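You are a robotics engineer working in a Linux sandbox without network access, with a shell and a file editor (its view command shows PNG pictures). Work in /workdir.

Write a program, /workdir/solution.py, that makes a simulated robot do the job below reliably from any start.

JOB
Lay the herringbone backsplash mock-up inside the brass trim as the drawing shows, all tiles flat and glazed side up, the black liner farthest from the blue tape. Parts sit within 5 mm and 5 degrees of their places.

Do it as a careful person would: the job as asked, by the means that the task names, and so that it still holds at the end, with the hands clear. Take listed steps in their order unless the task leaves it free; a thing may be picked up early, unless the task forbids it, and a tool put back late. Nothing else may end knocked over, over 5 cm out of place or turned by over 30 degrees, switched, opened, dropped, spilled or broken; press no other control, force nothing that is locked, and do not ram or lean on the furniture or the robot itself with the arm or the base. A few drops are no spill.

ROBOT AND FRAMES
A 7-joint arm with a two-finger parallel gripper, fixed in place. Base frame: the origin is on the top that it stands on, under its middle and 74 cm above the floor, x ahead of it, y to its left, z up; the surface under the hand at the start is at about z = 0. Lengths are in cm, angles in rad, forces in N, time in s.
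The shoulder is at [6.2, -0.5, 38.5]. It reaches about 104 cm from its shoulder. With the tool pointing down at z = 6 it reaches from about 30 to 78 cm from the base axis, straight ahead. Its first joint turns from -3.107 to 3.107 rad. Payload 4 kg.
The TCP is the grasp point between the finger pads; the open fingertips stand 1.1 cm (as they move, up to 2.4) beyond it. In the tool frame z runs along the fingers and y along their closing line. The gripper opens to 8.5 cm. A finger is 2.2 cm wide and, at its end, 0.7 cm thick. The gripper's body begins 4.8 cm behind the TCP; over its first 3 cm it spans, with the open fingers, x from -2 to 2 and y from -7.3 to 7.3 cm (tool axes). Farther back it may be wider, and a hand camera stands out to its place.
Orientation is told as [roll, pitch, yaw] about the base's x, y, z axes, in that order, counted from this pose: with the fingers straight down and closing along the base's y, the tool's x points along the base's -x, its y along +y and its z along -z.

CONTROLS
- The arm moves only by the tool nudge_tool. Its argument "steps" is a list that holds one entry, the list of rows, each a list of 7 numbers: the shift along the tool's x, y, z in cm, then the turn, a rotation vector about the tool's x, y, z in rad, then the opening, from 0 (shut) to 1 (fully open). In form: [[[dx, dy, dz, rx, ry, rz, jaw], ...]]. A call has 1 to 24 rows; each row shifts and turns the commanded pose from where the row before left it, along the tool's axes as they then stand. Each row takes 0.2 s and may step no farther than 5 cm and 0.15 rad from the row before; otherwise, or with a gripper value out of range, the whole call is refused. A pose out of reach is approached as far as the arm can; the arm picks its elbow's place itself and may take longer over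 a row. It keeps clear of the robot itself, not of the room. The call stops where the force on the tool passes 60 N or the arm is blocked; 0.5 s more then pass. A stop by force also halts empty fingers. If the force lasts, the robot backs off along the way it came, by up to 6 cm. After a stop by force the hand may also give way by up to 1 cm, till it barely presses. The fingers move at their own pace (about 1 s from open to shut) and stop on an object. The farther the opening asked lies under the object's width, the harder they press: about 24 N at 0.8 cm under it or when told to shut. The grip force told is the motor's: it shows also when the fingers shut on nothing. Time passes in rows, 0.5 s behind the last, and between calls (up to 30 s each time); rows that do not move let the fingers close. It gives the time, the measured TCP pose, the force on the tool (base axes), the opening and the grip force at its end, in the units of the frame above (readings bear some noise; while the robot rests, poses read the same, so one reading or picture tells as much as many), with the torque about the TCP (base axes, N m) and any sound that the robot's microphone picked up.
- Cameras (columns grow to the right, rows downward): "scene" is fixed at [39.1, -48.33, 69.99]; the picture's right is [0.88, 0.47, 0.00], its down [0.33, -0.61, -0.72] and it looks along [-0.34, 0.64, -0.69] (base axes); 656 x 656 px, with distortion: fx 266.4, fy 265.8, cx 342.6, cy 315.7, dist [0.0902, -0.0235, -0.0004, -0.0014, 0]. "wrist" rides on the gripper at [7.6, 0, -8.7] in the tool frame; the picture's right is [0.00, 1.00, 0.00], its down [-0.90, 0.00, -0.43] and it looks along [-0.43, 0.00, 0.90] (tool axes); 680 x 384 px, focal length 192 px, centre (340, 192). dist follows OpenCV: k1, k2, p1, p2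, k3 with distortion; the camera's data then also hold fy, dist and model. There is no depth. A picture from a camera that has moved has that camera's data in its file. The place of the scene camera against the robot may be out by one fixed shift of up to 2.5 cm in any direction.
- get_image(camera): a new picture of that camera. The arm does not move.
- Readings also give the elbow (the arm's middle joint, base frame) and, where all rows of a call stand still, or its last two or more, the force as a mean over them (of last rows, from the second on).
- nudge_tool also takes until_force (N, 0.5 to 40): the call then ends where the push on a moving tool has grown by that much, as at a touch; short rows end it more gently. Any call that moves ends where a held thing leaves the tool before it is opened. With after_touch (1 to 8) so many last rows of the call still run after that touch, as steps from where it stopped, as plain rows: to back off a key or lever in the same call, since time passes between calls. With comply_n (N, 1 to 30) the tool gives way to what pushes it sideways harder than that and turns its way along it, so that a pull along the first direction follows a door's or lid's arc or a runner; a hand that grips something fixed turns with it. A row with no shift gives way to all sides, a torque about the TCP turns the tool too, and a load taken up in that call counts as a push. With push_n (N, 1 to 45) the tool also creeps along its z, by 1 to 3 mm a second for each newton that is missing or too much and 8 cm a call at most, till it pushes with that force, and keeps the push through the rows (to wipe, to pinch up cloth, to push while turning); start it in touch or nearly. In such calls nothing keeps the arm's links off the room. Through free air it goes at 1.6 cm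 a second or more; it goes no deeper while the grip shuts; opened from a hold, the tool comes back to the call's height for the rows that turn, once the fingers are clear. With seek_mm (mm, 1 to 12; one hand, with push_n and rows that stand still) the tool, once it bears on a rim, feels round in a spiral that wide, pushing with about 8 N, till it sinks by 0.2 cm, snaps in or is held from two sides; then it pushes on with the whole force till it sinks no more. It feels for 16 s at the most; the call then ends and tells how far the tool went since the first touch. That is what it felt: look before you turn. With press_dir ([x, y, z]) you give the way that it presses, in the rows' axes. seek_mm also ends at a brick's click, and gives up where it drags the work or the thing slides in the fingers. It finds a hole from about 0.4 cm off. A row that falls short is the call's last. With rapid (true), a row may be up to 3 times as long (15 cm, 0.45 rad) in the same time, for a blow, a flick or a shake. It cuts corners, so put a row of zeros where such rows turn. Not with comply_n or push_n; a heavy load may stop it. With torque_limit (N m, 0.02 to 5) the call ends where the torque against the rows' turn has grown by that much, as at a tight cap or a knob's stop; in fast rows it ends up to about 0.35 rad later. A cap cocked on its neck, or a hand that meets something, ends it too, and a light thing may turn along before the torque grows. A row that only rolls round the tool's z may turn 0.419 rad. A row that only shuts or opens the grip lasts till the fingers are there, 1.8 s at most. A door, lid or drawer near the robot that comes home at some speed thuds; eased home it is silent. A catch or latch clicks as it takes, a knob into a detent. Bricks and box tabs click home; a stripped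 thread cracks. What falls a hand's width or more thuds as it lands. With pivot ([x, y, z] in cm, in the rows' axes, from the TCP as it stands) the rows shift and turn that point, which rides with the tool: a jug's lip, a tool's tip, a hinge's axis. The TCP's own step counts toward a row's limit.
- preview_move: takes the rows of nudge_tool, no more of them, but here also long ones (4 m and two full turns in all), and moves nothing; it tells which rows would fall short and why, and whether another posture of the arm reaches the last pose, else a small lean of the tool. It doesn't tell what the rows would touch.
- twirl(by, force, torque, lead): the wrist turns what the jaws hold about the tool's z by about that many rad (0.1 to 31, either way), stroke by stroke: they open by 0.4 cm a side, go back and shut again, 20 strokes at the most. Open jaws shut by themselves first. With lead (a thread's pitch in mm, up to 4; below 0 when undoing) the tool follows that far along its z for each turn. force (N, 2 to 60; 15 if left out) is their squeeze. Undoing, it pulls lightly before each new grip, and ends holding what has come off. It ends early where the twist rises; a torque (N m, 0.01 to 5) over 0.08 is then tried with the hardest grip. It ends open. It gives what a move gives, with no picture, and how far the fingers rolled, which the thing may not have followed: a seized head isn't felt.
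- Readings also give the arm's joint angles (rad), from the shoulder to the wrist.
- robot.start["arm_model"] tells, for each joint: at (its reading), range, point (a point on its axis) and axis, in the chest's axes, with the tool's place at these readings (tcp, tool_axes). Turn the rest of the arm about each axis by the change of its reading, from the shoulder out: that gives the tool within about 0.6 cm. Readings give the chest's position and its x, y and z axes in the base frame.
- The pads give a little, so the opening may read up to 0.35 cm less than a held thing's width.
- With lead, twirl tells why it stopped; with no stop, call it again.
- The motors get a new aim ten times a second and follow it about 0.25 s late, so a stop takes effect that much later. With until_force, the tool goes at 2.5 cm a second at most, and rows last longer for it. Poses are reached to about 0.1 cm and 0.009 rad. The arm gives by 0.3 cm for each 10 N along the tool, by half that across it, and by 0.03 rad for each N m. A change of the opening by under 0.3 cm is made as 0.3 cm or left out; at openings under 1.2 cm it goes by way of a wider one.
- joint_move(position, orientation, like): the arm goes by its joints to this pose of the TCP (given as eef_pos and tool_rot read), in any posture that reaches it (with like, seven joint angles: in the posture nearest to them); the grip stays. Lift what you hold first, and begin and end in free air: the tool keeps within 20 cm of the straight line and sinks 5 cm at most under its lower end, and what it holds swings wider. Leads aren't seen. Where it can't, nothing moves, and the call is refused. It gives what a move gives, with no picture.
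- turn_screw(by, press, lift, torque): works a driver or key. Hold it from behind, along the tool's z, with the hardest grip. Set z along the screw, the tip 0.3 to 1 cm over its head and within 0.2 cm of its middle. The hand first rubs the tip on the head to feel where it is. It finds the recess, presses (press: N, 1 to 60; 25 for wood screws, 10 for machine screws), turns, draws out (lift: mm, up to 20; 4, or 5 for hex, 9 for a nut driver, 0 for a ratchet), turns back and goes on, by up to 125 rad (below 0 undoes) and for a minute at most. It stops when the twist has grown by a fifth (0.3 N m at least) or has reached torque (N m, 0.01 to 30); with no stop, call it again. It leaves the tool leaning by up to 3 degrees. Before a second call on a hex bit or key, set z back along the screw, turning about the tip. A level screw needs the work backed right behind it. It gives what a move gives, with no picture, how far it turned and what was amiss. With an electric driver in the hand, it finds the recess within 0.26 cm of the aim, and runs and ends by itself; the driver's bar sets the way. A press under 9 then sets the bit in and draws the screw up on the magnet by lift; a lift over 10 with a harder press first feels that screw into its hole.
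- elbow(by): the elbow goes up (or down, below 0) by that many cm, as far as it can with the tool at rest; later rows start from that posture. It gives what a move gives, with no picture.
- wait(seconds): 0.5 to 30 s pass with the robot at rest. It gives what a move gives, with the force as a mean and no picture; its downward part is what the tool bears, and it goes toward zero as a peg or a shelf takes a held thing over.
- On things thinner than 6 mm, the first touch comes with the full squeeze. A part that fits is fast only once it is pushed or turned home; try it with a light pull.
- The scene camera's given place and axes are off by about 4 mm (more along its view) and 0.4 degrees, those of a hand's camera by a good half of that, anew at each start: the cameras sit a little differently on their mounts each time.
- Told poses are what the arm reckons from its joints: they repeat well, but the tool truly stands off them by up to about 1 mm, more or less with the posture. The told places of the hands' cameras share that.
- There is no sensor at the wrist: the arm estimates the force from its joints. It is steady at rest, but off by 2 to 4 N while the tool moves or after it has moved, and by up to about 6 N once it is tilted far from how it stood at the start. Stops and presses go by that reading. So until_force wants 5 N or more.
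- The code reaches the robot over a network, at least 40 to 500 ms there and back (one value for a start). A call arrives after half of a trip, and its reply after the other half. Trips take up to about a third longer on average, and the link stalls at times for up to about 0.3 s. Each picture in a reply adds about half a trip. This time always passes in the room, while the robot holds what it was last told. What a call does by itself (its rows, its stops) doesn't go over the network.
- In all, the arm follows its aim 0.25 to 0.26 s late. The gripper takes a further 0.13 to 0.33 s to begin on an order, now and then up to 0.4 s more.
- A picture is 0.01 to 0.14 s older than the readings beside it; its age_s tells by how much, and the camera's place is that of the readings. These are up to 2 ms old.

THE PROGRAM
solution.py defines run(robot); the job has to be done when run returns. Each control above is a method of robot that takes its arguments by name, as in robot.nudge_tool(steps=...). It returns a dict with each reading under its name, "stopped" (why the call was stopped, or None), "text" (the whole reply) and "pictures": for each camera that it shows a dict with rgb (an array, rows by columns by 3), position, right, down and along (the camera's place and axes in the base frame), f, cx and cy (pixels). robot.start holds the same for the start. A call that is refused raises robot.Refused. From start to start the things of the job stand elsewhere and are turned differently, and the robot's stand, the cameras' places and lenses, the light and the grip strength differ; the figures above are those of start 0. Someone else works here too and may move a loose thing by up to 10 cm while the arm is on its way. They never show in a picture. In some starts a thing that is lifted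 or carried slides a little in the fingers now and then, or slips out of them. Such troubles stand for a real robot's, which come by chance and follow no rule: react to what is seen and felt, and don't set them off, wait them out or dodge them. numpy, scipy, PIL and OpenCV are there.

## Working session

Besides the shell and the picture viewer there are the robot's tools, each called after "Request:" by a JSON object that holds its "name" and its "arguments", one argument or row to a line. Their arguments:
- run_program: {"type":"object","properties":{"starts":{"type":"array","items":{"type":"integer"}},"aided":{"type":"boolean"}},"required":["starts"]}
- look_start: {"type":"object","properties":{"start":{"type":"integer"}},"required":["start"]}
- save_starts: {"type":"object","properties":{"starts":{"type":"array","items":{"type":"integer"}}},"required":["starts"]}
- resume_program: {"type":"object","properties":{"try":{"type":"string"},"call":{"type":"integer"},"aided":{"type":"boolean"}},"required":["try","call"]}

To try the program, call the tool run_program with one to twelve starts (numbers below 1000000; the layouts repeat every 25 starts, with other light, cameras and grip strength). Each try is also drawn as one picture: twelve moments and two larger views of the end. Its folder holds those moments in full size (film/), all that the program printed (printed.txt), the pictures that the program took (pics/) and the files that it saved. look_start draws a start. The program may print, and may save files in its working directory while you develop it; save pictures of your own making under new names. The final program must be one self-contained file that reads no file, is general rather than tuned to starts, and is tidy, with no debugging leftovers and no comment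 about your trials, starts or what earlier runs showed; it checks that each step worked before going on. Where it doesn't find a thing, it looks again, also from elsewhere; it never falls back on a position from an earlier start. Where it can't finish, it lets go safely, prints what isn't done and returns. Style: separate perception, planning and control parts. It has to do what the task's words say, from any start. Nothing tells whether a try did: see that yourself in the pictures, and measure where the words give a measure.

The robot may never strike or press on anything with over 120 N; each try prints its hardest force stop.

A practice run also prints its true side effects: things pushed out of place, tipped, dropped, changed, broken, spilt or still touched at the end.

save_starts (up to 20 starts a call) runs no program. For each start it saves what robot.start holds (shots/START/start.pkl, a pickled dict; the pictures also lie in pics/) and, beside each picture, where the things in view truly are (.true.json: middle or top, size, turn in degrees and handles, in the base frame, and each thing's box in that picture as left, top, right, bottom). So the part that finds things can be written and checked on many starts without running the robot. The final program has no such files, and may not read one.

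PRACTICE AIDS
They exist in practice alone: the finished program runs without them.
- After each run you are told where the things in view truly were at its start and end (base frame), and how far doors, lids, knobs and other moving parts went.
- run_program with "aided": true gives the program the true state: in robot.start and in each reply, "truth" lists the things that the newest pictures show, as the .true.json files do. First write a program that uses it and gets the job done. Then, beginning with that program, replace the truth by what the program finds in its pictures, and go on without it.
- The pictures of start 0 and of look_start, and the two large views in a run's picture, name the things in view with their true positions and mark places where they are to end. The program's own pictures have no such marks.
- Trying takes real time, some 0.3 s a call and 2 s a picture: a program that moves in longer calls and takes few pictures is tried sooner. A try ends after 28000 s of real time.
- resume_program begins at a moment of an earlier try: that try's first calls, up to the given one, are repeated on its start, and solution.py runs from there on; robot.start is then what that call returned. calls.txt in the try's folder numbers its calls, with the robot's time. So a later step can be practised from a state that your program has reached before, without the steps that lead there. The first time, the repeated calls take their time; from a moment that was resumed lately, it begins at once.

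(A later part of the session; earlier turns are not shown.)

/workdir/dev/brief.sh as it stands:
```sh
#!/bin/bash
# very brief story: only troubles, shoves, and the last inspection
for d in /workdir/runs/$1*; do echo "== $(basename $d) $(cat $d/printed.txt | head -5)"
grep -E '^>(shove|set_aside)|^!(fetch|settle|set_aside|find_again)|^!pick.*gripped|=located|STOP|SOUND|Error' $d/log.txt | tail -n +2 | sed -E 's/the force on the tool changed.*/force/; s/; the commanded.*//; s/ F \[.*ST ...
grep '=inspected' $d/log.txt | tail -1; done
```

```bash
cd /workdir && cat src/a_head.py src/e_plan.py
```

```text
"""Lays the herringbone mock-up shown on the easel inside the brass trim.

Perception finds the board, the drawing and the loose parts in wrist pictures. Planning
chooses the laying order, the grips and the paths. Control moves the arm and checks each step.
Lengths are in cm, angles in rad; poses are 4 x 4 matrices in the base frame.
"""
import copy
import itertools
from dataclasses import dataclass

import cv2
import numpy as np
from scipy.spatial.transform import Rotation

# Parts: length, width, height. A part's pose sits in the middle of its top, x along its length.
SIZES = {"long": (10.3, 5.1, 1.2), "square": (5.1, 5.1, 1.2), "liner": (25.9, 1.6, 2.0)}
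STOCK = {("long", "green"): 4, ("long", "white"): 4, ("square", "green"): 2,
         ("square", "white"): 2, ("liner", "black"): 1}
BEVEL = 0.06     # the visible outline lies this far inside
GLAZE = {"white": 0.75, "green": 0.3}     # how far the glaze shows down a tile's sides

# Board: its pose sits in the middle of its top, x to the right and y away from the blue tape.
BOARD_HALF = np.array([15.25, 13.5])
BOARD_TOP = 1.28
FIELD_HALF = np.array([13.05, 11.3])
TRIM_WIDTH = 0.6
TRIM_HEIGHT = 0.6
COLUMNS, ROWS, CELL = 5, 4, 5.2

# Drawing: its pose sits in the middle of the ochre frame, x to the right and y up the sheet.
FRAME_HALF = np.array([14.6, 12.75])
FRAME_HEIGHT = 14.45
SHEET_TILT = np.radians(60)
DRAWN_CELL, DRAWN_BOTTOM = 5.62, -12.15
EASEL = (-26.8, -8.4, 0.0), (15.4, 11.1, 26.6)

# Robot.
SHOULDER = np.array([6.0, 0.0, 38.5])
UPPER_ARM, FOREARM, HAND = 42.08, 31.43, 30.95
FULL_OPENING = 8.5
TIP_THICKNESS, TIP_LENGTH, FINGER_THICKNESS = 0.7, 0.55, 1.25     # a finger is thinner at its very end
CAMERA = np.array([[0, -0.9027, -0.4303, 7.59], [1, 0, 0, 0], [0, -0.4303, 0.9027, -8.79], [0, 0, 0, 1]])
STAND = [((-9.0, -12.7, 7.0), (12.5, 22.0, 10.0)),
         ((-10.0, -10.0, 0.0), (11.0, 10.0, 7.0)),
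         ((1.0, -5.0, 10.0), (11.0, 5.0, 44.0)),
         ((-9.0, 14.0, 10.0), (-3.0, 20.0, 90.0))]


# ----------------------------------------------------------------------------- geometry

def wrap(angle, period=2 * np.pi):
    return (angle + period / 2) % period - period / 2


def pose(position=(0, 0, 0), yaw=0.0, pitch=0.0, roll=0.0):
    T = np.eye(4)
    T[:3, :3] = Rotation.from_euler("xyz", [roll, pitch, yaw]).as_matrix()
    T[:3, 3] = position
    return T


def motion(vector):
    """The pose for a shift and a rotation vector."""
    T = pose(vector[:3])
    T[:3, :3] = Rotation.from_rotvec(vector[3:]).as_matrix()
    return T


def vector_of(T):
    return np.r_[T[:3, 3], Rotation.from_matrix(T[:3, :3]).as_rotvec()]


def between(A, B):
    """B as seen from A."""
    return np.linalg.inv(A) @ B


def is_near(A, B, distance, angle):
    change = vector_of(between(A, B))
    return np.linalg.norm(change[:3]) < distance and np.linalg.norm(change[3:]) < angle


def apply(T, points):
    return np.asarray(points, float) @ T[:3, :3].T + T[:3, 3]


def local(T, points):
    return (np.asarray(points, float) - T[:3, 3]) @ T[:3, :3]


def raised(T, height):
    return pose((0, 0, height)) @ T


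def yaw_of(T):
    return np.arctan2(T[1, 0], T[0, 0])


def polar(point):
    """Radius and azimuth about the arm's first joint."""
    x, y = point[:2] - SHOULDER[:2]
    return np.hypot(x, y), np.arctan2(y, x)


def around(radius, azimuth, z):
    return np.r_[SHOULDER[:2] + radius * np.array([np.cos(azimuth), np.sin(azimuth)]), z]


def box_points(low, high, step):
    axes = [np.linspace(a, b, int(np.ceil((b - a) / step)) + 1) for a, b in zip(low, high)]
    return np.stack(np.meshgrid(*axes), -1).reshape(-1, 3)


def rectangle(half, z=0.0):
    return np.array([(-1, 1, 1), (1, 1, 1), (1, -1, 1), (-1, -1, 1)]) * (half[0], half[1], z)


def box_distance(points, low, high):
    """Distance of points from a box, below zero inside it."""
    out = np.maximum(np.subtract(low, points), np.subtract(points, high))
    return np.linalg.norm(np.maximum(out, 0), axis=-1) + np.minimum(out.max(-1), 0)


def fingertip(opening):
    """How far the fingertips stand beyond the TCP."""
    return float(np.interp(opening, [1.7, 3.5, 5.1, 6.4, 8.5], [2.4, 2.3, 2.07, 1.8, 1.1]))


def gripper_pieces(opening):
    """Corner points of the convex pieces of fingers, linkage and palm in the tool frame."""
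    def slab(half_x, y0, y1, z):
        return [(x, y, z) for x in (-half_x, half_x) for y in (y0, y1)]

    z, y = fingertip(opening), opening / 2
    side = [slab(1.1, y, y + 0.7, z) + slab(1.1, y, y + 1.3, z - 3.8),
            slab(1.4, y, y + 1.5, z - 3.8) + slab(1.9, y - 0.3, y + 1.5, z - 4.6) + slab(1.4, y, y + 3, z - 5.2),
            slab(1.9, y - 0.3, y + 3, z - 5.2) + slab(1.9, 0.6, 5.5, -8.5)]
    palm = slab(2, -3, 3, -5) + slab(3.7, -4, 4, -8.3)
    return [np.array(piece) * (1, sign, 1) for piece in side for sign in (-1, 1)] + [np.array(palm)]


@dataclass(eq=False)
class Part:
    kind: str
    colour: str
    pose: np.ndarray
    lost: bool = False      # whether it is only known to be somewhere near pose

    @property
    def box(self):
        length, width, height = SIZES[self.kind]
        return (-length / 2, -width / 2, -height), (length / 2, width / 2, 0.0)

    @property
    def turns(self):
        """The turns about its upright that leave it looking the same."""
        return [pose(yaw=yaw) for yaw in np.arange(0, 6, np.pi / 2 if self.kind == "square" else np.pi)]

    def points(self, step=30.0):
        return apply(self.pose, box_points(*self.box, step))

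    @property
    def top(self):
        return self.points()[:, 2].max()

    def distance(self, points):
        """Distance of points from its footprint, below zero inside."""
        return box_distance(local(self.pose, points)[..., :2], *np.array(self.box)[:, :2])

    def at(self, T):
        return Part(self.kind, self.colour, T)

    def flat_on(self, floor):
        return self.at(pose((*self.pose[:2, 3], floor + SIZES[self.kind][2]), yaw_of(self.pose)))

    def turned_like(self, T):
        """Its pose, turned so as to point most nearly the way that T does."""
        return max((self.pose @ turn for turn in self.turns), key=lambda option: option[:3, 0] @ T[:3, 0])


# ----------------------------------------------------------------------------- planning

PITCH = 5.15          # tiles are laid a little closer than drawn, which leaves room for the last ones
MARGIN = 0.15         # between the trim and the first row or column
BITES = {"long": 0.3, "square": 0.3, "liner": 0.8}    # height of the fingertips over a part's bottom
FINGER_GAP = 0.07     # between the fingertips and what lies under them as a part is let go
LIFT_OFF = 2.2        # how far the hand rises straight up before it goes sideways


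@dataclass(eq=False)
class Slot:
    """A place in the board's frame: drawn is where the drawing has its middle, place the part as it is
    to be laid, and part the one that lies there."""
    place: Part
    drawn: np.ndarray
    part: Part = None
    settled: bool = False

    def __str__(self):
        x, y = self.drawn
        return f"the {self.place.colour} {self.place.kind} part at {x:+.0f}, {y:+.0f} cm from the board's middle"

    def takes(self, part):
        return (part.kind, part.colour) == (self.place.kind, self.place.colour)


def plan_slots(pattern, side):
    """The slots in laying order: from one corner by the tape, so that each part comes to lie against
    its neighbours from the far side and from side (1: the right, -1: the left). The liner is last."""
    def inward(cell):
        return (cell[0] if side > 0 else COLUMNS - 1 - cell[0]), cell[1]

    waiting = [(colour, [inward(cell) for cell in cells]) for colour, cells in pattern]
    slots, filled = [], set()
    while waiting:
        ready = [(colour, cells) for colour, cells in waiting
                 if all(below in filled or below in cells or min(below) < 0
                        for i, j in cells for below in ((i - 1, j), (i, j - 1)))]
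        colour, cells = min(ready, key=lambda tile: min(cell[::-1] for cell in tile[1]))
        waiting.remove((colour, cells))
        filled.update(cells)
        laid, drawn = (((np.mean(cells, 0) + 0.5) * pitch + margin - FIELD_HALF) * (side, 1)
                       for pitch, margin in ((PITCH, MARGIN), (CELL, 0.05)))
        kind = "long" if len(cells) == 2 else "square"
        upright = cells[0][1] != cells[-1][1]
        slots.append(Slot(Part(kind, colour, pose((*laid, SIZES[kind][2]), upright * np.pi / 2)), drawn))
    _, width, height = SIZES["liner"]
    middle = np.array([0, FIELD_HALF[1] - width / 2 - 0.1])
    return slots + [Slot(Part("liner", "black", pose((0, middle[1] - 0.08, height))), middle)]


def tool_pose(position, heading, lean=0.0):
    """Fingers down and the camera towards heading; a positive lean points the fingers towards it too."""
    return pose(position, heading, -lean) @ np.diag([1.0, -1, -1, 1])


def backed_off(tool, distance):
    return tool @ pose((0, 0, -distance))


def twist_of(tool):
    """About the angle of the last joint: zero with the camera on the outer side."""
    return wrap(yaw_of(tool) - polar(backed_off(tool, HAND)[:3, 3])[1])


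def in_reach(tool):
    wrist = backed_off(tool, HAND)[:3, 3]
    return 24.75 < np.linalg.norm(wrist - SHOULDER) < 71.8 and polar(wrist)[0] > 12 and abs(twist_of(tool)) < 2.45


def upright_posture(tool):
    """Joint angles near those that reach this pose with the elbow straight up."""
    wrist = backed_off(tool, HAND)[:3, 3]
    (radius, azimuth), span = polar(wrist), np.linalg.norm(wrist - SHOULDER)
    elbow = np.arccos(np.clip((span ** 2 - UPPER_ARM ** 2 - FOREARM ** 2) / (2 * UPPER_ARM * FOREARM), -1, 1))
    shoulder = np.arctan2(radius, wrist[2] - SHOULDER[2]) - np.arctan2(
        FOREARM * np.sin(elbow), UPPER_ARM + FOREARM * np.cos(elbow))
    pointing = np.arctan2(tool[:2, 2] @ (np.cos(azimuth), np.sin(azimuth)), -tool[2, 2])
    return [azimuth, shoulder, 0.0, elbow, 0.0, np.pi - shoulder - elbow - pointing, twist_of(tool)]


def hand_points(opening):
    """Points on the gripper, its cameras and the wrist in the tool frame."""
    boxes = [((-2, -6.5, -8), (2, 6.5, -5)), ((-6, -2.5, -12), (3, 2.5, -7)), ((3, -4.5, -11.5), (9.7, 4.5, -8.3)),
             ((-4.5, -4.7, -18), (8, 4.7, -14)), ((-4, -4, -30), (4, 4, -22))]
    return np.vstack(gripper_pieces(opening) + [box_points(low, high, 4) for low, high in boxes])


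def finger_prints(tool, narrow, wide):
    """Points on the last 1.5 cm of both fingers as they move between two openings."""
    tip = fingertip(narrow)
    points = np.vstack([box_points((-1.15, narrow / 2 + 0.05, tip - 1.5), (1.15, wide / 2 + thickness + 0.05, end), 0.4)
                        for thickness, end in ((TIP_THICKNESS, tip), (FINGER_THICKNESS, tip - TIP_LENGTH))])
    return apply(tool, np.vstack([points, points * (1, -1, 1)]))


class World:
    """What is known about the table: the board, the easel and the parts."""

    def __init__(self, board, sheet, pattern):
        self.board, self.easel = board, easel_frame(sheet)
        self.side = 1 if local(board, SHOULDER)[0] < 0 else -1
        self.slots = plan_slots(pattern, self.side)
        self.parts = []
        self.on_top = apply(board, rectangle(BOARD_HALF))     # points known to be over the table
        self.blocked = []                                     # poses of the tool at which it met something

    @property
    def loose(self):
        return [part for part in self.parts if all(part is not slot.part for slot in self.slots)]

    def without(self, part):
        other = copy.copy(self)
        other.parts = [known for known in self.parts if known is not part]
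        return other

    def off_board(self, points):
        return box_distance(local(self.board, points)[..., :2], -BOARD_HALF, BOARD_HALF)

    def clearance(self, points):
        """How far the points stay from the robot's stand and from the easel."""
        beside = local(self.easel, points)
        before = beside[..., 2] * np.cos(SHEET_TILT) - (beside[..., 1] - EASEL[0][1]) * np.sin(SHEET_TILT)
        easel = np.maximum(box_distance(beside, *EASEL), before).min()
        return min(easel - 0.5, *(box_distance(points, low, high).min() for low, high in STAND))

    def floor(self, points, margin=0.1):
        """The height of the highest thing under each point."""
        off_field = box_distance(local(self.board, points)[..., :2], -FIELD_HALF, FIELD_HALF)
        on_trim = np.abs(off_field - TRIM_WIDTH / 2) < TRIM_WIDTH / 2 + margin
        heights = (self.off_board(points) < margin) * self.board[2, 3] + on_trim * TRIM_HEIGHT
        for part in self.parts:
            heights = np.maximum(heights, (part.distance(points) < margin) * part.top)
        return heights

    def headroom(self, points, margin=0.1):
        """How far the points could sink before one of them touches something."""
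        return np.min(points[:, 2] - self.floor(points, margin))

    def riding_side(self, part):
        """The outward direction of the side on which a part rests on the trim or on another part, or None."""
        others = self.without(part)
        base = others.floor(part.points(1), -0.3).min()
        options = [(0.0, None)]
        for edge in box_edges(part.box[1][:2], np.zeros(3), part.box[0][2], None, None):
            side, opposite = (apply(part.pose, edge.points * (sign, sign, 1)) for sign in (1, -1))
            ledge = others.floor(side).max() - base
            rise = side[:, 2].mean() - np.clip(opposite[:, 2].mean(), base - 0.1, base + 0.25)
            if ledge > 0.3 and rise > 0.6 * ledge:
                options.append((rise, part.pose[:3, :3] @ edge.outward))
        return max(options, key=lambda option: option[0])[1]

    def misfit(self, slot, part):
        """The shift in the board's frame that would bring a part to a slot, and how far it is turned."""
        seen = between(self.board, part.turned_like(self.board @ slot.place.pose))
        return slot.place.pose[:2, 3] - seen[:2, 3], abs(wrap(yaw_of(seen) - yaw_of(slot.place.pose)))

    def lies_right(self, slot):
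        shift, turn = self.misfit(slot, slot.part)
        off_drawing = np.linalg.norm(slot.place.pose[:2, 3] - shift - slot.drawn)
        return off_drawing < 0.4 and turn < 0.06 and self.riding_side(slot.part) is None

    def lies_near(self, slot, part):
        """Whether a part could be pushed to a slot from where it lies."""
        (x, y), turn = self.misfit(slot, part)
        return abs(x) < 1.2 and -14 < y < 1.2 and turn < 0.15 and part.pose[2, 3] < self.board[2, 3] + SIZES[part.kind][2] + 0.8

    def admits(self, tool, opening):
        return (in_reach(tool) and self.clearance(apply(tool, hand_points(opening))) > 0.6
                and not any(is_near(tool, blocked, 0.7, 0.12) for blocked in self.blocked))


@dataclass
class Grip:
    tool: np.ndarray
    opening: float
    final: bool       # whether the part can be laid from this grip, or has to be set down first


def plan_grip(world, part):
    """The best way to take a part, or None: upright and by its middle if possible."""
    _, width, height = SIZES[part.kind]
    world, options = world.without(part), []
    on_table = part.top < height + 0.1
    shifts = {"long": (0, 1.5, -1.5, 3, -3), "square": (0, 0.8, -0.8), "liner": (2.5, 3.5, 0, -2.5, 5, -5)}[part.kind]
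    for turn, (rank, shift), step in itertools.product(part.turns, enumerate(shifts), range(-10, 11)):
        lean = 0.075 * step
        bites = (0.25,) if lean else (BITES[part.kind], BITES[part.kind] + 0.4)
        for bite, gap in itertools.product(bites, (0.7, 0.35, 0.2)):
            final = on_table and bite == BITES[part.kind] and rank < (2 if part.kind == "liner" else 3)
            touch = part.pose @ turn @ tool_pose((shift, 0, bite - height + 1.1 * abs(np.sin(lean))), 0, lean)
            tool = backed_off(touch, fingertip(width))
            cost = (5 * (not final) + 6 * abs(lean) + 0.5 * abs(shift - shifts[0]) + 6 * (0.7 - gap)
                    + 0.2 * abs(twist_of(tool)) + 0.5 * bite)
            options.append((cost, Grip(tool, width + 2 * gap, final)))
    for _, grip in sorted(options, key=lambda option: option[0]):
        way = [backed_off(grip.tool, back) for back in (0, 3.5, 7)] + [raised(grip.tool, LIFT_OFF)]
        if (all(world.admits(tool, grip.opening) for tool in way)
                and world.headroom(finger_prints(grip.tool, width, grip.opening)) > 0.08):
            return grip
    return None


def plan_hold(world, part, held, target):
    """The pose like target (or turned to look the same) in which the arm can best hold the part, or None.
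    held is the part's pose in the tool frame."""
    width, options = SIZES[part.kind][1], []
    for turn in part.turns:
        tool = target @ turn @ np.linalg.inv(held)
        if all(world.admits(raised(tool, up), width + 1) for up in (0, 3, 6)):
            floor = world.without(part).floor(finger_prints(tool, width, width + 0.8)).max()
            options.append((floor + 0.2 * abs(twist_of(tool)), target @ turn))
    return min(options, key=lambda option: option[0])[1] if options else None


def plan_put_down(world, slot, part, held):
    """Where to let the part go, in the board's frame: in its slot or, where the arm does not reach that,
    farther from the tape and a little aside, from where it can be pushed home. None if there is no such place."""
    room = FIELD_HALF[0] - (world.side * slot.place.points()[:, 0]).max()
    for lane in (0, *np.arange(2.0, 16, 0.5)):
        aside = np.clip(room - 0.15, 0, 0.4 if lane > 4 else 0.1) * (lane > 0)
        target = plan_hold(world, part, held, world.board @ pose((aside * world.side, lane, 0)) @ slot.place.pose)
        if target is not None:
            return between(world.board, target)
    return None


def plan_descent(world, part, held, place):
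    """The part's way into its place, in the board's frame: over it, down beside it, across to its
    neighbours and down to where it is let go. The liner first dips the end that is farther from the
    fingers and butts it against the trim."""
    others, width = world.without(part), SIZES[part.kind][1]
    prints = finger_prints(world.board @ place @ np.linalg.inv(held), width, width + 0.8)
    drop = max(0.1, FINGER_GAP - others.headroom(prints))
    inward = world.side
    if part.kind == "liner":
        inward, place = np.sign(place[0, 0]), place @ pose((-0.15, 0, 0))
    aside = pose((0.5 * inward, 0.45, 0)) @ place
    glide = max(drop, 0.28 - others.headroom(part.at(world.board @ aside).points(0.4), 0.05))
    across = [raised(place, glide)]
    if part.kind == "liner":
        dipped = raised(place, 0.62) @ pose(pitch=-0.03)
        across = [pose((0.5 * inward, 0, 0)) @ step for step in (raised(place, glide), dipped)] + [dipped]
    return raised(aside, 2.0), raised(aside, glide), across, raised(place, drop)


def plan_rest(world, part, held, tool):
    """A free spot on the table from which the part can be taken upright, or None."""
    table = cv2.convexHull(world.on_top[:, :2].astype(np.float32))
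    start, options = tool @ held, []
    for radius, azimuth, twist in itertools.product(range(30, 66, 3), np.arange(-2.2, 2.2, 0.08), (0, 0.8, -0.8, 1.5)):
        spot = pose(around(radius, azimuth, SIZES[part.kind][2]), azimuth + twist)
        if cv2.pointPolygonTest(table, tuple(spot[:2, 3]), True) > -3:
            options.append((np.linalg.norm(spot[:2, 3] - start[:2, 3]) + 4 * abs(twist), spot))
    low, high = np.array(part.box)
    room = box_points(low - (1, 2.5, 0), high + (1, 2.5, 0), 1)
    for _, spot in sorted(options, key=lambda option: option[0]):
        if world.without(part).floor(apply(spot, room), 0.6).max() == 0 and world.clearance(apply(spot, room)) > 3:
            target = plan_hold(world, part, held, spot)
            if target is not None:
                return target
    return None


@dataclass
class Shove:
    path: list        # the tool's poses, from behind the part on
    opening: float
    way: np.ndarray   # how the part is to move


def plan_shove(world, part, direction, distance, drift=np.zeros(3)):
    """A push that moves a part by distance along a level direction, and at the end also by drift across it;
    or None. It is made with the edges of the open fingers, else with the back of the closed ones."""
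    world, corners = world.without(part), part.points()
    half = np.array(part.box[1][:2])
    axis = np.argmax(np.abs(direction @ part.pose[:3, :2]))
    face = part.pose[:3, 3] - direction * half[axis]
    run_up = 0.5 + np.max((face - corners) @ direction)
    bottom, top = np.sort(corners[np.argsort(corners @ direction)[:4], 2])[1:3]

    def pusher(travel, lowest):
        if quarter % 2:
            ahead = FINGER_THICKNESS if top - lowest > TIP_LENGTH else TIP_THICKNESS
        else:
            ahead = 1.1 * np.cos(lean) + max(-np.tan(lean) * (1 - quarter), 0) * (top - lowest)
        tip = np.r_[(face + direction * (travel - ahead))[:2], lowest + 1.1 * abs(np.sin(lean))]
        heading = np.arctan2(direction[1], direction[0]) + quarter * np.pi / 2
        return backed_off(tool_pose(tip, heading, lean), fingertip(opening))

    inward = direction[:2] @ (face - SHOULDER)[:2] < 0
    for quarters in ((2, 0) if inward else (0, 2)), (1, 3):
        for lean, quarter in itertools.product(sorted(np.linspace(-0.6, 0.6, 25), key=abs), quarters):
            opening = 0.0 if quarter % 2 else float(np.clip(2 * (half[1 - axis] - FINGER_THICKNESS) - 0.7, 0, 6))
            if not in_reach(pusher(distance, bottom)):
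                continue
            prints = [finger_prints(pusher(travel, 0), opening, opening) for travel in np.linspace(-run_up, distance, 12)]
            lowest = max(-world.headroom(np.vstack(prints)), bottom) + 0.2
            if quarter % 2 and top - lowest < TIP_LENGTH + 0.25:
                lowest = max(lowest, top - TIP_LENGTH + 0.1)
            path = [pusher(travel, lowest) for travel in (-run_up, max(distance - 2, 0), distance)]
            path[-1] = pose(drift) @ path[-1]
            way = [*path, raised(path[0], 4), backed_off(path[-1], 6)]
            if lowest + 2.2 * abs(np.sin(lean)) * (lean * (1 - quarter) > 0 or quarter % 2) < top - 0.2 and all(
                    world.admits(tool, opening) for tool in way):
                return Shove(path, opening, direction * distance + drift)
    return None


def plan_correction(world, slot):
    """The shove that a part needs most to lie flat in its slot, or None if it needs none or none can be made."""
    (shift, turn), riding = world.misfit(slot, slot.part), world.riding_side(slot.part)
    axes = world.board[:3, :2]
    if riding is not None:
        axis = np.argmax(np.abs(riding @ axes))
        sign = -np.sign(riding @ axes[:, axis])
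        return plan_shove(world, slot.part, sign * axes[:, axis], max(sign * shift[axis], 0) + 0.12)
    for axis in np.argsort(-np.abs(shift)):
        if abs(shift[axis]) > (0.35 if slot is world.slots[-1] else 0.2) or turn > 0.035:
            limit = 0.3 * min(abs(shift[axis]), 2)
            drift = np.clip(shift[1 - axis], -limit, limit) * axes[:, 1 - axis]
            shove = plan_shove(world, slot.part, np.copysign(1, shift[axis]) * axes[:, axis], abs(shift[axis]), drift)
            if shove:
                return shove
    return None


def plan_freeing(world, part):
    """A shove after which a part that cannot be gripped now can be, or None."""
    others = world.without(part)
    quarters = (0, 2) if part.kind == "liner" else range(4)     # the liner would topple if pushed sideways
    for distance, quarter in itertools.product((1, 2, 4, 7, 10), quarters):
        heading = yaw_of(part.pose) + quarter * np.pi / 2
        direction = np.array([np.cos(heading), np.sin(heading), 0])
        way = [part.at(pose(direction * travel) @ part.pose) for travel in np.arange(1, distance + 1)]
        if all(others.headroom(step.points(1), -0.15) > -0.3 for step in way) and plan_grip(others, way[-1]):
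            shove = plan_shove(world, part, direction, distance)
            if shove:
                return shove
    return None


def plan_views(world, part, tool):
    """Two poses near tool that show the whole part ahead of the fingers from well apart."""
    corners, options = part.points(), []
    for eighth, ahead, beside in itertools.product(range(8), (1, 4, 7, 10), (0, 3.5, -3.5, 7, -7, 12, -12, 16, -16)):
        view = tool_pose((*part.pose[:2, 3], 11.5), yaw_of(part.pose) + eighth * np.pi / 4) @ pose((-ahead, beside, 0))
        x, y, _ = local(view, corners).T
        if x.min() > -4.5 and x.max() < 12.7 and np.abs(y).max() < 21 and in_reach(view):
            options.append((0.3 * abs(beside) + 3 * abs(twist_of(view) - twist_of(tool)), view))
    views = [view for _, view in sorted(options, key=lambda option: option[0]) if world.admits(view, FULL_OPENING)]
    eyes = [(view @ CAMERA)[:3, 3] for view in views]
    apart = [min(np.linalg.norm(eye - eyes[0]), 12) for eye in eyes]
    return [views[0], views[int(np.argmax(apart))]] if views else []


def stance(tool):
    """A pose as radius, azimuth, height, turn against the azimuth, and lean."""
    radius, azimuth = polar(tool[:3, 3])
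    wrist_azimuth = polar(backed_off(tool, HAND)[:3, 3])[1]
    turn = twist_of(tool) + wrap(wrist_azimuth - azimuth)
    return np.array([radius, azimuth, tool[2, 3], turn, np.arcsin(tool[2, 0])])


def tool_at(values):
    """The pose for a stance."""
    return tool_pose(around(*values[:3]), values[1] + values[3], values[4])


def arc(here, there):
    """Poses about 3 cm apart after one stance up to another."""
    count = int(np.linalg.norm((there - here) * (1, (here[0] + there[0]) / 2, 1, 25, 30)) / 3) + 1
    return [tool_at(values) for values in np.linspace(here, there, count + 1)[1:]]


def plan_route(world, start, goal, height, opening, load):
    """Legs from start to goal, each a list of poses: up to height, in short arcs round the stand, and
    down. load holds the points of a held part in the tool frame."""
    points = np.vstack([hand_points(opening), load])
    needed = min(1.5, *(world.clearance(apply(tool, points)) - 0.2 for tool in (start, goal)))

    def margin(tools):
        return min(0, *(world.clearance(apply(tool, points)) - needed - 0.5 * (not in_reach(tool)) for tool in tools))

    def lift(end, level):
        """The stances just over an end and at the level, drawn away from the stand if that is needed."""
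        rise = max(level - end[2], 0)
        clear = end + (0, 0, min(rise, LIFT_OFF), 0, 0)
        tops = [end + (out, 0, rise, 0, 0) for out in (0, 2, 5, 9, -2)]
        return clear, max(tops, key=lambda top: margin(arc(clear, top)))

    options = []
    for rise in (0, 4, 10, 26):
        (clear_a, top_a), (clear_b, top_b) = (lift(stance(tool), height + rise) for tool in (start, goal))
        for radius in (None, 33, 40, 28, 50):
            corners = [top_a] + [np.r_[radius, top[1], height + rise, top[3], 0] for top in (top_a, top_b) if radius] + [top_b]
            legs = [[tool_at(clear_a), tool_at(top_a)]]
            for here, there in zip(corners, corners[1:]):
                stops = np.linspace(here, there, int(np.max(np.abs(there - here) / (16, 1, 16, 5, 0.4))) + 2)
                legs += [arc(a, b) for a, b in zip(stops, stops[1:])]
            legs.append([tool_at(clear_b), goal])
            options.append((margin(sum(legs, [])), legs))
            if options[-1][0] == 0:
                return legs
    return max(options, key=lambda option: option[0])[1]
```

Request:
{"name": "run_program", "arguments": {
  "starts": [308,309,302,315,316,318,319,320,321,323]
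}}

```text
start 308: the program ran to its end; ended at 990 s after 619 calls; force stops 0; side effects: none; picture: runs/021_start308/film.png
truly, at the start (base frame, cm): long tile middle [16.0, 24.5, 0.6], turned 12.0 degrees; long tile middle [11.9, 35.0, 0.6], turned 180.0 degrees; long tile middle [38.4, 25.7, 0.6], turned 157.0 degrees; long tile middle [22.8, 52.6, 0.6], turned -91.0 degrees; long tile middle [11.8, -20.4, 0.6], turned 26.0 degrees; long tile middle [29.1, -53.3, 0.6], turned -102.0 degrees; long tile middle [30.4, -21.2, 0.6], turned 30.0 degrees; long tile middle [26.7, -38.2, 0.6], turned 53.0 degrees; square tile middle [42.0, 43.4, 0.6], turned 147.0 degrees; square tile middle [28.4, 35.7, 0.6], turned -19.0 degrees; square tile middle [9.3, -40.5, 0.6], turned 120.0 degrees; square tile middle [41.1, -34.2, 0.6], turned 103.0 degrees; pencil liner middle [25.4, 17.6, 1.0], turned -4.0 degrees; tile drawing middle [57.6, 12.1, 13.3], turned -90.0 degrees
truly, at the end (base frame, cm): long tile middle [28.6, 2.7, 1.9], turned -90.0 degrees; long tile middle [33.8, -2.6, 1.9], turned 90.0 degrees; long tile middle [23.5, 7.8, 1.9], turned -90.0 degrees; long tile middle [39.0, -7.8, 1.9], turned 90.0 degrees; long tile middle [31.3, -10.4, 1.9], turned -180.0 degrees; long tile middle [36.4, 5.2, 1.9], turned 0.0 degrees; long tile middle [31.2, 10.4, 1.9], turned 0.0 degrees; long tile middle [26.1, -5.1, 1.9], turned -180.0 degrees; square tile middle [39.0, 10.4, 1.9], turned 90.0 degrees; square tile middle [23.4, -10.2, 1.9], turned -180.0 degrees; square tile middle [39.0, 0.0, 1.9], turned -179.0 degrees; square tile middle [23.5, 0.1, 1.9], turned -180.0 degrees; pencil liner middle [42.4, 0.1, 2.3], turned -90.0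 degrees; tile drawing middle [57.6, 12.1, 13.3], turned -90.0 degrees

start 309: the program ran to its end; ended at 996 s after 524 calls; force stops 0; side effects: none; picture: runs/021_start309/film.png
truly, at the start (base frame, cm): long tile middle [12.6, 32.9, 0.6], turned 21.0 degrees; long tile middle [17.9, 42.7, 0.6], turned -5.0 degrees; long tile middle [42.2, 37.5, 0.6], turned -1.0 degrees; long tile middle [37.3, 44.8, 0.6], turned 2.0 degrees; long tile middle [26.7, -8.9, 0.6], turned -1.0 degrees; long tile middle [11.0, -19.3, 0.6], turned -18.0 degrees; long tile middle [41.7, -14.5, 0.6], turned -126.0 degrees; long tile middle [47.9, -26.8, 0.6], turned -25.0 degrees; square tile middle [52.6, 50.7, 0.6], turned -135.0 degrees; square tile middle [22.1, 56.0, 0.6], turned -94.0 degrees; square tile middle [19.1, -29.6, 0.6], turned -105.0 degrees; square tile middle [32.5, -32.1, 0.6], turned -140.0 degrees; pencil liner middle [39.7, 29.7, 1.0], turned -5.0 degrees; tile drawing middle [67.0, 7.7, 13.3], turned -88.0 degrees
truly, at the end (base frame, cm): long tile middle [28.6, 12.6, 1.9], turned 90.0 degrees; long tile middle [38.9, 2.3, 1.9], turned 90.0 degrees; long tile middle [23.5, 17.6, 1.9], turned 90.0 degrees; long tile middle [33.8, 7.5, 1.9], turned 90.0 degrees; long tile middle [31.2, 20.4, 1.9], turned 0.0 degrees; long tile middle [36.3, 15.2, 1.9], turned 0.0 degrees; long tile middle [31.1, -0.4, 1.9], turned -180.0 degrees; long tile middle [26.0, 4.7, 1.9], turned 0.0 degrees; square tile middle [23.3, -0.4, 1.9], turned -90.0 degrees; square tile middle [39.0, 20.4, 1.9], turned 180.0 degrees; square tile middle [23.4, 9.9, 1.9], turned 90.0 degrees; square tile middle [38.9, 10.0, 1.9], turned -90.0 degrees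; pencil liner middle [42.4, 10.0, 2.3], turned 90.0 degrees; tile drawing middle [67.0, 7.7, 13.3], turned -88.0 degrees

start 302: the program ran to its end; ended at 958 s after 541 calls; force stops 0; side effects: none; picture: runs/021_start302/film.png
truly, at the start (base frame, cm): long tile middle [32.8, 12.8, 0.6], turned 127.0 degrees; long tile middle [52.7, 9.4, 0.6], turned 34.0 degrees; long tile middle [44.8, -1.5, 0.6], turned -17.0 degrees; long tile middle [61.2, -4.3, 0.6], turned 45.0 degrees; long tile middle [4.4, -22.6, 0.6], turned -45.0 degrees; long tile middle [-11.2, -26.2, 0.6], turned -61.0 degrees; long tile middle [15.1, -38.7, 0.6], turned 32.0 degrees; long tile middle [7.4, -50.7, 0.6], turned 147.0 degrees; square tile middle [40.2, 19.9, 0.6], turned 5.0 degrees; square tile middle [41.4, 31.2, 0.6], turned -10.0 degrees; square tile middle [-16.5, -47.5, 0.6], turned 128.0 degrees; square tile middle [-3.4, -44.2, 0.6], turned -71.0 degrees; pencil liner middle [32.9, -1.7, 1.0], turned -40.0 degrees
truly, at the end (base frame, cm): long tile middle [25.5, -14.7, 1.9], turned -135.0 degrees; long tile middle [25.5, -29.4, 1.9], turned -135.0 degrees; long tile middle [25.5, -7.4, 1.9], turned 45.0 degrees; long tile middle [25.5, -22.1, 1.9], turned -135.0 degrees; long tile middle [32.8, -11.1, 1.9], turned -45.0 degrees; long tile middle [32.8, -18.4, 1.9], turned -45.0 degrees; long tile middle [18.2, -25.7, 1.9], turned 135.0 degrees; long tile middle [18.2, -18.4, 1.9], turned 135.0 degrees; square tile middle [12.8, -20.2, 1.9], turned -135.0 degrees; square tile middle [38.3, -16.6, 1.9], turned -135.0 degrees; square tile middle [31.0, -23.9, 1.9], turned -135.0 degrees; square tile middle [20.0, -12.9, 1.9],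 turned 45.0 degrees; pencil liner middle [33.3, -26.4, 2.3], turned 45.0 degrees; tile drawing middle [42.9, -46.9, 13.3], turned -130.0 degrees

start 315: the program ran to its end; ended at 2287 s after 838 calls; force stops 0; side effects: none; picture: runs/021_start315/film.png
truly, at the start (base frame, cm): long tile middle [11.9, 23.9, 0.6], turned 16.0 degrees; long tile middle [8.8, 45.0, 0.6], turned -167.0 degrees; long tile middle [26.2, 26.1, 0.6], turned 1.0 degrees; long tile middle [29.1, 35.9, 0.6], turned 2.0 degrees; long tile middle [30.9, -18.5, 0.6], turned 2.0 degrees; long tile middle [14.3, -31.9, 0.6], turned -46.0 degrees; long tile middle [50.1, -22.0, 0.6], turned 34.0 degrees; long tile middle [45.2, -37.3, 0.6], turned 66.0 degrees; square tile middle [21.9, 48.9, 0.6], turned 11.0 degrees; square tile middle [33.1, 47.8, 0.6], turned -126.0 degrees; square tile middle [18.1, -48.5, 0.6], turned 162.0 degrees; square tile middle [33.5, -30.0, 0.6], turned 112.0 degrees; pencil liner middle [36.0, 17.9, 1.0], turned 8.0 degrees; tile drawing middle [63.1, 8.4, 13.3], turned -93.0 degrees
truly, at the end (base frame, cm): long tile middle [11.9, 23.9, 0.6], turned 16.0 degrees; long tile middle [33.8, -2.6, 1.9], turned 89.0 degrees; long tile middle [23.3, 7.9, 1.9], turned 90.0 degrees; long tile middle [28.5, 2.7, 1.9], turned 90.0 degrees; long tile middle [30.9, -18.5, 0.6], turned 2.0 degrees; long tile middle [25.9, -5.0, 1.9], turned 0.0 degrees; long tile middle [31.1, 10.5, 1.9], turned 0.0 degrees; long tile middle [36.3, 5.2, 1.9], turned 179.0 degrees; square tile middle [38.8, 10.4, 1.9], turned -90.0 degrees; square tile middle [23.3, -10.2, 1.9], turned 90.0 degrees; square tile middle [18.1, -48.5, 0.6], turned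 162.0 degrees; square tile middle [23.3, 0.1, 1.9], turned -180.0 degrees; pencil liner middle [36.0, 17.9, 1.0], turned 8.0 degrees; tile drawing middle [63.1, 8.4, 13.3], turned -93.0 degrees
Not finished: a part cannot be gripped.
Not in place: the white long part at +10, -1 cm from the board's middle.
Not in place: the white square part at +0, +7 cm from the board's middle.
Not in place: the green long part at +8, +7 cm from the board's middle.
Not in place: the black liner part at +0, +10 cm from the board's middle.

start 316: the program ran to its end; ended at 852 s after 537 calls; force stops 0; side effects: none; picture: runs/021_start316/film.png
truly, at the start (base frame, cm): long tile middle [35.5, 2.5, 0.6], turned -41.0 degrees; long tile middle [18.7, 16.5, 0.6], turned -119.0 degrees; long tile middle [52.5, -9.6, 0.6], turned -33.0 degrees; long tile middle [39.5, 14.5, 0.6], turned -43.0 degrees; long tile middle [-16.2, -16.7, 0.6], turned -152.0 degrees; long tile middle [-5.0, -31.9, 0.6], turned 27.0 degrees; long tile middle [13.1, -41.8, 0.6], turned 151.0 degrees; long tile middle [-0.7, -44.0, 0.6], turned -46.0 degrees; square tile middle [53.2, 24.9, 0.6], turned 55.0 degrees; square tile middle [55.7, 4.3, 0.6], turned -155.0 degrees; square tile middle [-14.7, -41.0, 0.6], turned -70.0 degrees; square tile middle [-11.5, -55.6, 0.6], turned 85.0 degrees; pencil liner middle [34.5, -8.7, 1.0], turned -54.0 degrees; tile drawing middle [41.8, -46.5, 13.3], turned -143.0 degrees
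truly, at the end (base frame, cm): long tile middle [22.0, -10.9, 1.9], turned 45.0 degrees; long tile middle [22.0, -33.0, 1.9], turned 45.0 degrees; long tile middle [22.1, -18.3, 1.9], turned -135.0 degrees; long tile middle [22.1, -25.6, 1.9], turned -135.0 degrees; long tile middle [14.8, -29.3, 1.9], turned -45.0 degrees; long tile middle [14.8, -21.9, 1.9], turned 135.0 degrees; long tile middle [29.3, -14.5, 1.9], turned 135.0 degrees; long tile middle [29.4, -21.9, 1.9], turned -45.0 degrees; square tile middle [34.8, -20.1, 1.9], turned -45.0 degrees; square tile middle [9.3, -23.7, 1.9], turned 45.0 degrees; square tile middle [16.6, -16.4, 1.9], turned 45.0 degrees; square tile middle [27.5, -27.4, 1.9], turned 135.0 degrees; pencil liner middle [30.0, -29.9, 2.3], turned -135.0 degrees; tile drawing middle [41.8, -46.5, 13.3], turned -143.0 degrees

start 318: the program ran to its end; ended at 736 s after 525 calls; force stops 0; side effects: none; picture: runs/021_start318/film.png
truly, at the start (base frame, cm): long tile middle [29.4, 16.1, 0.6], turned 116.0 degrees; long tile middle [61.7, 19.5, 0.6], turned 102.0 degrees; long tile middle [46.6, -3.9, 0.6], turned -45.0 degrees; long tile middle [48.1, 6.4, 0.6], turned -53.0 degrees; long tile middle [-1.5, -20.4, 0.6], turned -66.0 degrees; long tile middle [-20.1, -30.2, 0.6], turned -128.0 degrees; long tile middle [14.6, -35.8, 0.6], turned 163.0 degrees; long tile middle [7.1, -48.6, 0.6], turned -32.0 degrees; square tile middle [43.4, 30.3, 0.6], turned 114.0 degrees; square tile middle [62.1, 0.9, 0.6], turned 99.0 degrees; square tile middle [-10.5, -49.2, 0.6], turned -103.0 degrees; square tile middle [-8.6, -34.0, 0.6], turned -25.0 degrees; pencil liner middle [30.9, 1.7, 1.0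], turned 134.0 degrees
truly, at the end (base frame, cm): long tile middle [25.4, -22.1, 1.9], turned -135.0 degrees; long tile middle [25.4, -29.4, 1.9], turned -135.0 degrees; long tile middle [25.5, -7.4, 1.9], turned 45.0 degrees; long tile middle [25.5, -14.7, 1.9], turned 45.0 degrees; long tile middle [32.8, -11.1, 1.9], turned -45.0 degrees; long tile middle [32.7, -18.5, 1.9], turned -45.0 degrees; long tile middle [18.1, -25.8, 1.9], turned 135.0 degrees; long tile middle [18.2, -18.4, 1.9], turned -45.0 degrees; square tile middle [38.2, -16.6, 1.9], turned 45.0 degrees; square tile middle [12.7, -20.2, 1.9], turned -45.0 degrees; square tile middle [30.9, -23.9, 1.9], turned -45.0 degrees; square tile middle [20.0, -12.9, 1.9], turned 135.0 degrees; pencil liner middle [33.3, -26.4, 2.3], turned -135.0 degrees; tile drawing middle [51.6, -36.3, 13.3], turned -123.0 degrees

start 319: the program ran to its end; ended at 717 s after 514 calls; force stops 0; side effects: none; picture: runs/021_start319/film.png
truly, at the start (base frame, cm): long tile middle [58.2, 14.3, 0.6], turned -28.0 degrees; long tile middle [51.2, 24.5, 0.6], turned -129.0 degrees; long tile middle [69.6, 7.1, 0.6], turned 161.0 degrees; long tile middle [68.9, 25.1, 0.6], turned 49.0 degrees; long tile middle [-12.0, -31.9, 0.6], turned -137.0 degrees; long tile middle [17.0, -19.4, 0.6], turned 127.0 degrees; long tile middle [28.6, -32.8, 0.6], turned -13.0 degrees; long tile middle [24.4, -45.8, 0.6], turned 5.0 degrees; square tile middle [61.2, 34.3, 0.6], turned 62.0 degrees; square tile middle [78.8, 21.3, 0.6], turned -27.0 degrees; square tile middle [-5.6, -23.2, 0.6], turned -28.0 degrees; square tile middle [11.6, -30.8, 0.6], turned -48.0 degrees; pencil liner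 middle [44.8, 9.4, 1.0], turned -38.0 degrees
truly, at the end (base frame, cm): long tile middle [36.1, 3.1, 1.9], turned 45.0 degrees; long tile middle [36.1, -4.3, 1.9], turned -134.0 degrees; long tile middle [36.2, -11.5, 1.9], turned -135.0 degrees; long tile middle [36.2, -18.8, 1.9], turned 45.0 degrees; long tile middle [43.5, -7.9, 1.9], turned -45.0 degrees; long tile middle [43.5, -0.5, 1.9], turned 135.0 degrees; long tile middle [28.9, -15.2, 1.9], turned -45.0 degrees; long tile middle [28.8, -7.9, 1.9], turned -44.0 degrees; square tile middle [23.3, -9.7, 1.9], turned 46.0 degrees; square tile middle [49.0, -6.0, 1.9], turned -45.0 degrees; square tile middle [41.7, -13.3, 1.9], turned 45.0 degrees; square tile middle [30.6, -2.4, 1.9], turned 45.0 degrees; pencil liner middle [44.0, -15.8, 2.3], turned 45.0 degrees; tile drawing middle [58.4, -28.5, 13.3], turned -138.0 degrees

start 320: the program ran to its end; ended at 693 s after 520 calls; force stops 0; side effects: none; picture: runs/021_start320/film.png
truly, at the start (base frame, cm): long tile middle [33.6, 2.1, 0.6], turned -39.0 degrees; long tile middle [42.6, 6.1, 0.6], turned -48.0 degrees; long tile middle [42.1, -6.9, 0.6], turned -46.0 degrees; long tile middle [55.6, -7.1, 0.6], turned -15.0 degrees; long tile middle [-4.1, -33.1, 0.6], turned -43.0 degrees; long tile middle [-9.5, -41.1, 0.6], turned -51.0 degrees; long tile middle [8.2, -40.1, 0.6], turned -17.0 degrees; long tile middle [-22.2, -43.4, 0.6], turned 61.0 degrees; square tile middle [56.4, 7.4, 0.6], turned 99.0 degrees; square tile middle [28.5, 17.6, 0.6], turned -80.0 degrees; square tile middle [-15.5, -52.9, 0.6], turned 117.0 degrees; square tile middle [-6.5, -63.0, 0.6], turned 38.0 degrees; pencil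 liner middle [34.5, -9.9, 1.0], turned -43.0 degrees; tile drawing middle [43.9, -42.2, 13.3], turned -128.0 degrees
truly, at the end (base frame, cm): long tile middle [22.1, -18.4, 1.9], turned -135.0 degrees; long tile middle [22.0, -25.8, 1.9], turned -135.0 degrees; long tile middle [22.0, -10.9, 1.9], turned 45.0 degrees; long tile middle [22.0, -33.0, 1.9], turned -135.0 degrees; long tile middle [14.7, -22.0, 1.9], turned -45.0 degrees; long tile middle [29.4, -22.0, 1.9], turned -45.0 degrees; long tile middle [29.3, -14.6, 1.9], turned -45.0 degrees; long tile middle [14.7, -29.4, 1.9], turned 135.0 degrees; square tile middle [34.8, -20.2, 1.9], turned 45.0 degrees; square tile middle [9.3, -23.8, 1.9], turned 135.0 degrees; square tile middle [16.6, -16.5, 1.9], turned -135.0 degrees; square tile middle [27.6, -27.5, 1.9], turned 135.0 degrees; pencil liner middle [30.0, -29.9, 2.3], turned -135.0 degrees; tile drawing middle [43.9, -42.2, 13.3], turned -128.0 degrees

start 321: the program ran to its end; ended at 1053 s after 577 calls; force stops 0; side effects: none; picture: runs/021_start321/film.png
truly, at the start (base frame, cm): long tile middle [31.6, 6.1, 0.6], turned -58.0 degrees; long tile middle [24.0, 19.8, 0.6], turned -26.0 degrees; long tile middle [55.7, 17.0, 0.6], turned 124.0 degrees; long tile middle [61.1, -8.6, 0.6], turned 46.0 degrees; long tile middle [-0.8, -24.1, 0.6], turned -75.0 degrees; long tile middle [-7.4, -35.9, 0.6], turned -57.0 degrees; long tile middle [14.7, -44.4, 0.6], turned 148.0 degrees; long tile middle [4.0, -52.7, 0.6], turned -49.0 degrees; square tile middle [45.3, -18.1, 0.6], turned 12.0 degrees; square tile middle [51.6, 2.8, 0.6], turned 89.0 degrees; square tile middle [-13.1, -26.7, 0.6],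 turned 145.0 degrees; square tile middle [-12.6, -51.7, 0.6], turned 150.0 degrees; pencil liner middle [31.4, -4.9, 1.0], turned -39.0 degrees; tile drawing middle [54.6, -37.7, 13.3], turned -140.0 degrees
truly, at the end (base frame, cm): long tile middle [22.0, -11.0, 1.9], turned 45.0 degrees; long tile middle [22.0, -25.7, 1.9], turned -135.0 degrees; long tile middle [22.0, -33.1, 1.9], turned 45.0 degrees; long tile middle [22.0, -18.3, 1.9], turned -135.0 degrees; long tile middle [14.7, -29.4, 1.9], turned -45.0 degrees; long tile middle [14.7, -22.0, 1.9], turned -45.0 degrees; long tile middle [29.3, -14.6, 1.9], turned 135.0 degrees; long tile middle [29.3, -22.0, 1.9], turned -46.0 degrees; square tile middle [9.3, -23.8, 1.9], turned -135.0 degrees; square tile middle [34.7, -20.2, 1.9], turned 45.0 degrees; square tile middle [16.5, -16.5, 1.9], turned -135.0 degrees; square tile middle [27.5, -27.5, 1.9], turned -135.0 degrees; pencil liner middle [30.0, -29.9, 2.3], turned -135.0 degrees; tile drawing middle [54.6, -37.7, 13.3], turned -140.0 degrees

start 323: the program ran to its end; ended at 1156 s after 735 calls; force stops 0; side effects: none; picture: runs/021_start323/film.png
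truly, at the start (base frame, cm): long tile middle [22.9, 26.6, 0.6], turned -1.0 degrees; long tile middle [9.5, 24.7, 0.6], turned 133.0 degrees; long tile middle [40.3, 25.3, 0.6], turned 14.0 degrees; long tile middle [43.1, 38.9, 0.6], turned 102.0 degrees; long tile middle [16.1, -19.7, 0.6], turned 16.0 degrees; long tile middle [22.3, -51.2, 0.6], turned -5.0 degrees; long tile middle [41.5, -45.0, 0.6], turned -153.0 degrees; long tile middle [42.8, -23.3, 0.6], turned -100.0 degrees; square tile middle [14.3, 34.9, 0.6], turned -104.0 degrees; square tile middle [32.8, 35.0, 0.6], turned -147.0 degrees; square tile middle [14.8, -39.6, 0.6], turned 144.0 degrees; square tile middle [32.8, -21.5, 0.6], turned -7.0 degrees; pencil liner middle [32.0, 19.2, 1.0], turned 0.0 degrees; tile drawing middle [64.5, 4.5, 13.3], turned -94.0 degrees; filler spreader middle [66.7, 46.8, 0.8], turned -70.0 degrees
truly, at the end (base frame, cm): long tile middle [28.5, 2.6, 1.9], turned 90.0 degrees; long tile middle [38.9, -7.8, 1.9], turned -90.0 degrees; long tile middle [23.4, 7.8, 1.9], turned 90.0 degrees; long tile middle [33.7, -2.5, 1.9], turned -90.0 degrees; long tile middle [31.2, 10.4, 1.9], turned 0.0 degrees; long tile middle [36.3, 5.2, 1.9], turned 0.0 degrees; long tile middle [26.0, -5.1, 1.9], turned -180.0 degrees; long tile middle [31.1, -10.3, 1.9], turned 0.0 degrees; square tile middle [38.9, 10.4, 1.9], turned 180.0 degrees; square tile middle [23.3, -10.3, 1.9], turned 90.0 degrees; square tile middle [38.9, 0.1, 1.9], turned 180.0 degrees; square tile middle [23.3, 0.1, 1.9], turned 90.0 degrees; pencil liner middle [42.3, -0.1, 2.3], turned 90.0 degrees; tile drawing middle [64.5, 4.5, 13.3], turned -94.0 degrees
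```

```bash
cd /workdir && dev/brief.sh 021 2>&1 | cut -c1-220 | head -150
```

```text
== 021_start302 
shove green-square [-2.97, 2.86, 0.0];shove white-long [-2.23, 2.0, 0.0];shove white-square [-4.51, 3.88, 0.0];shove white-square [0.18, -0.34, 0.0];shove green-long [-3.22, 3.09, 0.0];shove green-long [0.12, -0.23, 0.0]
=inspected -0.03,-0.15 0.03,-0.13 -0.04,-0.13 -0.07,-0.15 -0.14,-0.19 -0.07,-0.14 -0.04,-0.09 0.04,-0.08 -0.06,-0.09 -0.09,-0.11 -0.11,-0.13 -0.10,-0.07 0.08,-0.13
== 021_start308 
shove green-long [-6.57, 0.4, -0.0];!settle ('a part is not where it was put');=located True green-long<23.51 4.60 2.45|0.0 0.0 92.1>;=located True green-long<23.47 4.58 2.45|0.0 0.0 92.1>;shove green-long [1.0, 0.04, 0.
=inspected -0.13,-0.09 -0.06,-0.01 -0.14,0.04 -0.06,0.01 -0.02,0.02 0.03,-0.05 -0.10,0.17 -0.06,0.05 0.06,0.08 0.14,0.09 0.04,0.11 0.14,0.19 -0.06,0.12
== 021_start309 
shove green-square [-7.53, -0.3, 0.0];#80 nudge t182 2 [41.68, -14.54, 7.13] STOP row 2: the held thing left the tool;!fetch ('a part slipped out of the fingers');=located True white-long<41.64 -14.54 1.20|0.0 0.0 52.3>;
=inspected 0.13,-0.15 0.13,-0.04 0.11,-0.03 0.10,-0.10 0.02,-0.03 -0.01,-0.01 -0.01,0.02 0.04,0.05 -0.03,0.03 -0.08,0.03 -0.11,0.06 -0.15,0.13 0.05,0.03
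== 021_start315 Not finished: a part cannot be gripped.
Not in place: the white long part at +10, -1 cm from the board's middle.
Not in place: the white square part at +0, +7 cm from the board's middle.
Not in place: the green long part at +8, +7 cm from the board's middle.
Not in place: the black liner part at +0, +10 cm from the board's middle.
shove green-long [-6.57, 0.44, -0.0];shove green-long [0.07, 0.23, 0.0];shove white-square [-7.59, 0.47, -0.0];shove white-square [0.08, 0.26, 0.0];shove green-long [-2.56, -0.06, 0.0];shove white-long [-4.41, 0.51, -0.0
=inspected -0.17,-0.18 -0.12,-0.16 -0.18,-0.09 -0.14,-0.10 -0.09,-0.14 -0.03,-0.19 -0.08,0.00 -0.06,0.04 0.10,0.01
== 021_start316 
shove green-long [-3.69, 4.15, -0.0];shove green-long [0.22, 0.12, 0.0];shove white-square [-3.59, 4.22, -0.0];shove white-square [0.36, -0.19, 0.0];shove green-long [-1.3, 1.57, -0.0];shove white-long [-1.24, 1.52, -0.0
=inspected -0.12,-0.19 -0.10,-0.09 -0.17,-0.13 -0.13,-0.08 -0.08,-0.07 -0.05,-0.07 -0.09,-0.05 -0.09,-0.05 -0.05,-0.02 0.00,0.00 -0.07,-0.02 0.04,0.05 -0.08,-0.02
== 021_start318 
shove green-square [-2.83, 2.68, 0.0];shove white-long [-2.24, 2.09, 0.0];shove white-square [-4.52, 3.96, 0.0];shove white-square [0.19, -0.35, 0.0];shove green-long [-3.26, 3.16, 0.0];shove green-long [0.1, -0.19, 0.0]
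=inspected -0.00,-0.15 0.10,-0.10 -0.01,-0.14 -0.05,-0.17 -0.11,-0.18 -0.06,-0.15 0.06,-0.10 0.07,-0.05 0.03,-0.10 0.01,-0.12 -0.08,-0.11 -0.01,-0.05 0.07,-0.09
== 021_start319 
shove green-square [-3.7, 3.29, 0.0];shove green-square [-0.11, -0.21, 0.0];shove white-long [-1.54, 1.32, 0.0];shove white-square [-0.45, -0.24, 0.0];shove white-long [-0.36, -0.19, 0.0];2 >set_aside;shove green-square 
=inspected 0.10,-0.10 0.05,-0.00 0.04,-0.09 0.01,-0.10 -0.08,-0.17 -0.06,-0.07 -0.03,0.01 0.01,0.06 -0.06,0.02 -0.10,-0.03 -0.15,-0.09 -0.15,0.00 0.03,-0.03
== 021_start320 
!fetch ('a part has been moved');=located True green-long<44.97 -12.63 1.20|0.0 0.0 131.2>;shove green-long [-3.69, 4.18, -0.0];shove white-square [-3.72, 4.16, -0.0];shove white-square [0.16, 0.19, -0.0];shove green-lon
=inspected -0.17,-0.19 -0.09,-0.01 -0.07,-0.12 -0.03,-0.02 0.01,-0.05 0.07,-0.09 -0.10,-0.02 -0.06,0.07 0.09,0.03 0.16,-0.01 -0.04,0.06 0.07,0.06 -0.06,0.03
== 021_start321 
shove green-long [-3.67, 4.13, -0.0];shove green-long [0.2, 0.11, 0.0];shove white-square [-3.48, 4.34, -0.0];shove white-square [0.24, 0.13, 0.0];shove green-long [-1.18, 1.67, -0.0];shove white-long [-1.28, 1.65, -0.0]
=inspected -0.07,-0.20 -0.01,-0.08 -0.14,-0.12 -0.04,-0.07 0.03,-0.10 0.09,-0.09 -0.03,-0.02 -0.00,0.03 0.10,-0.00 0.17,-0.01 0.08,0.07 0.18,0.07 -0.07,0.03
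== 021_start323 
shove green-square [-5.49, -0.49, 0.0];shove green-square [0.03, -0.35, 0.0];shove white-long [-4.67, -0.34, 0.0];shove white-square [-7.55, -0.47, 0.0];shove white-square [0.1, -0.33, 0.0];shove green-long [-6.45, -0.2,
=inspected -0.02,-0.15 0.03,-0.07 -0.06,-0.08 -0.11,-0.16 -0.17,-0.10 -0.11,-0.07 -0.03,-0.02 0.05,0.04 -0.05,-0.00 -0.09,-0.03 -0.15,-0.00 -0.13,0.12 0.08,0.05
```

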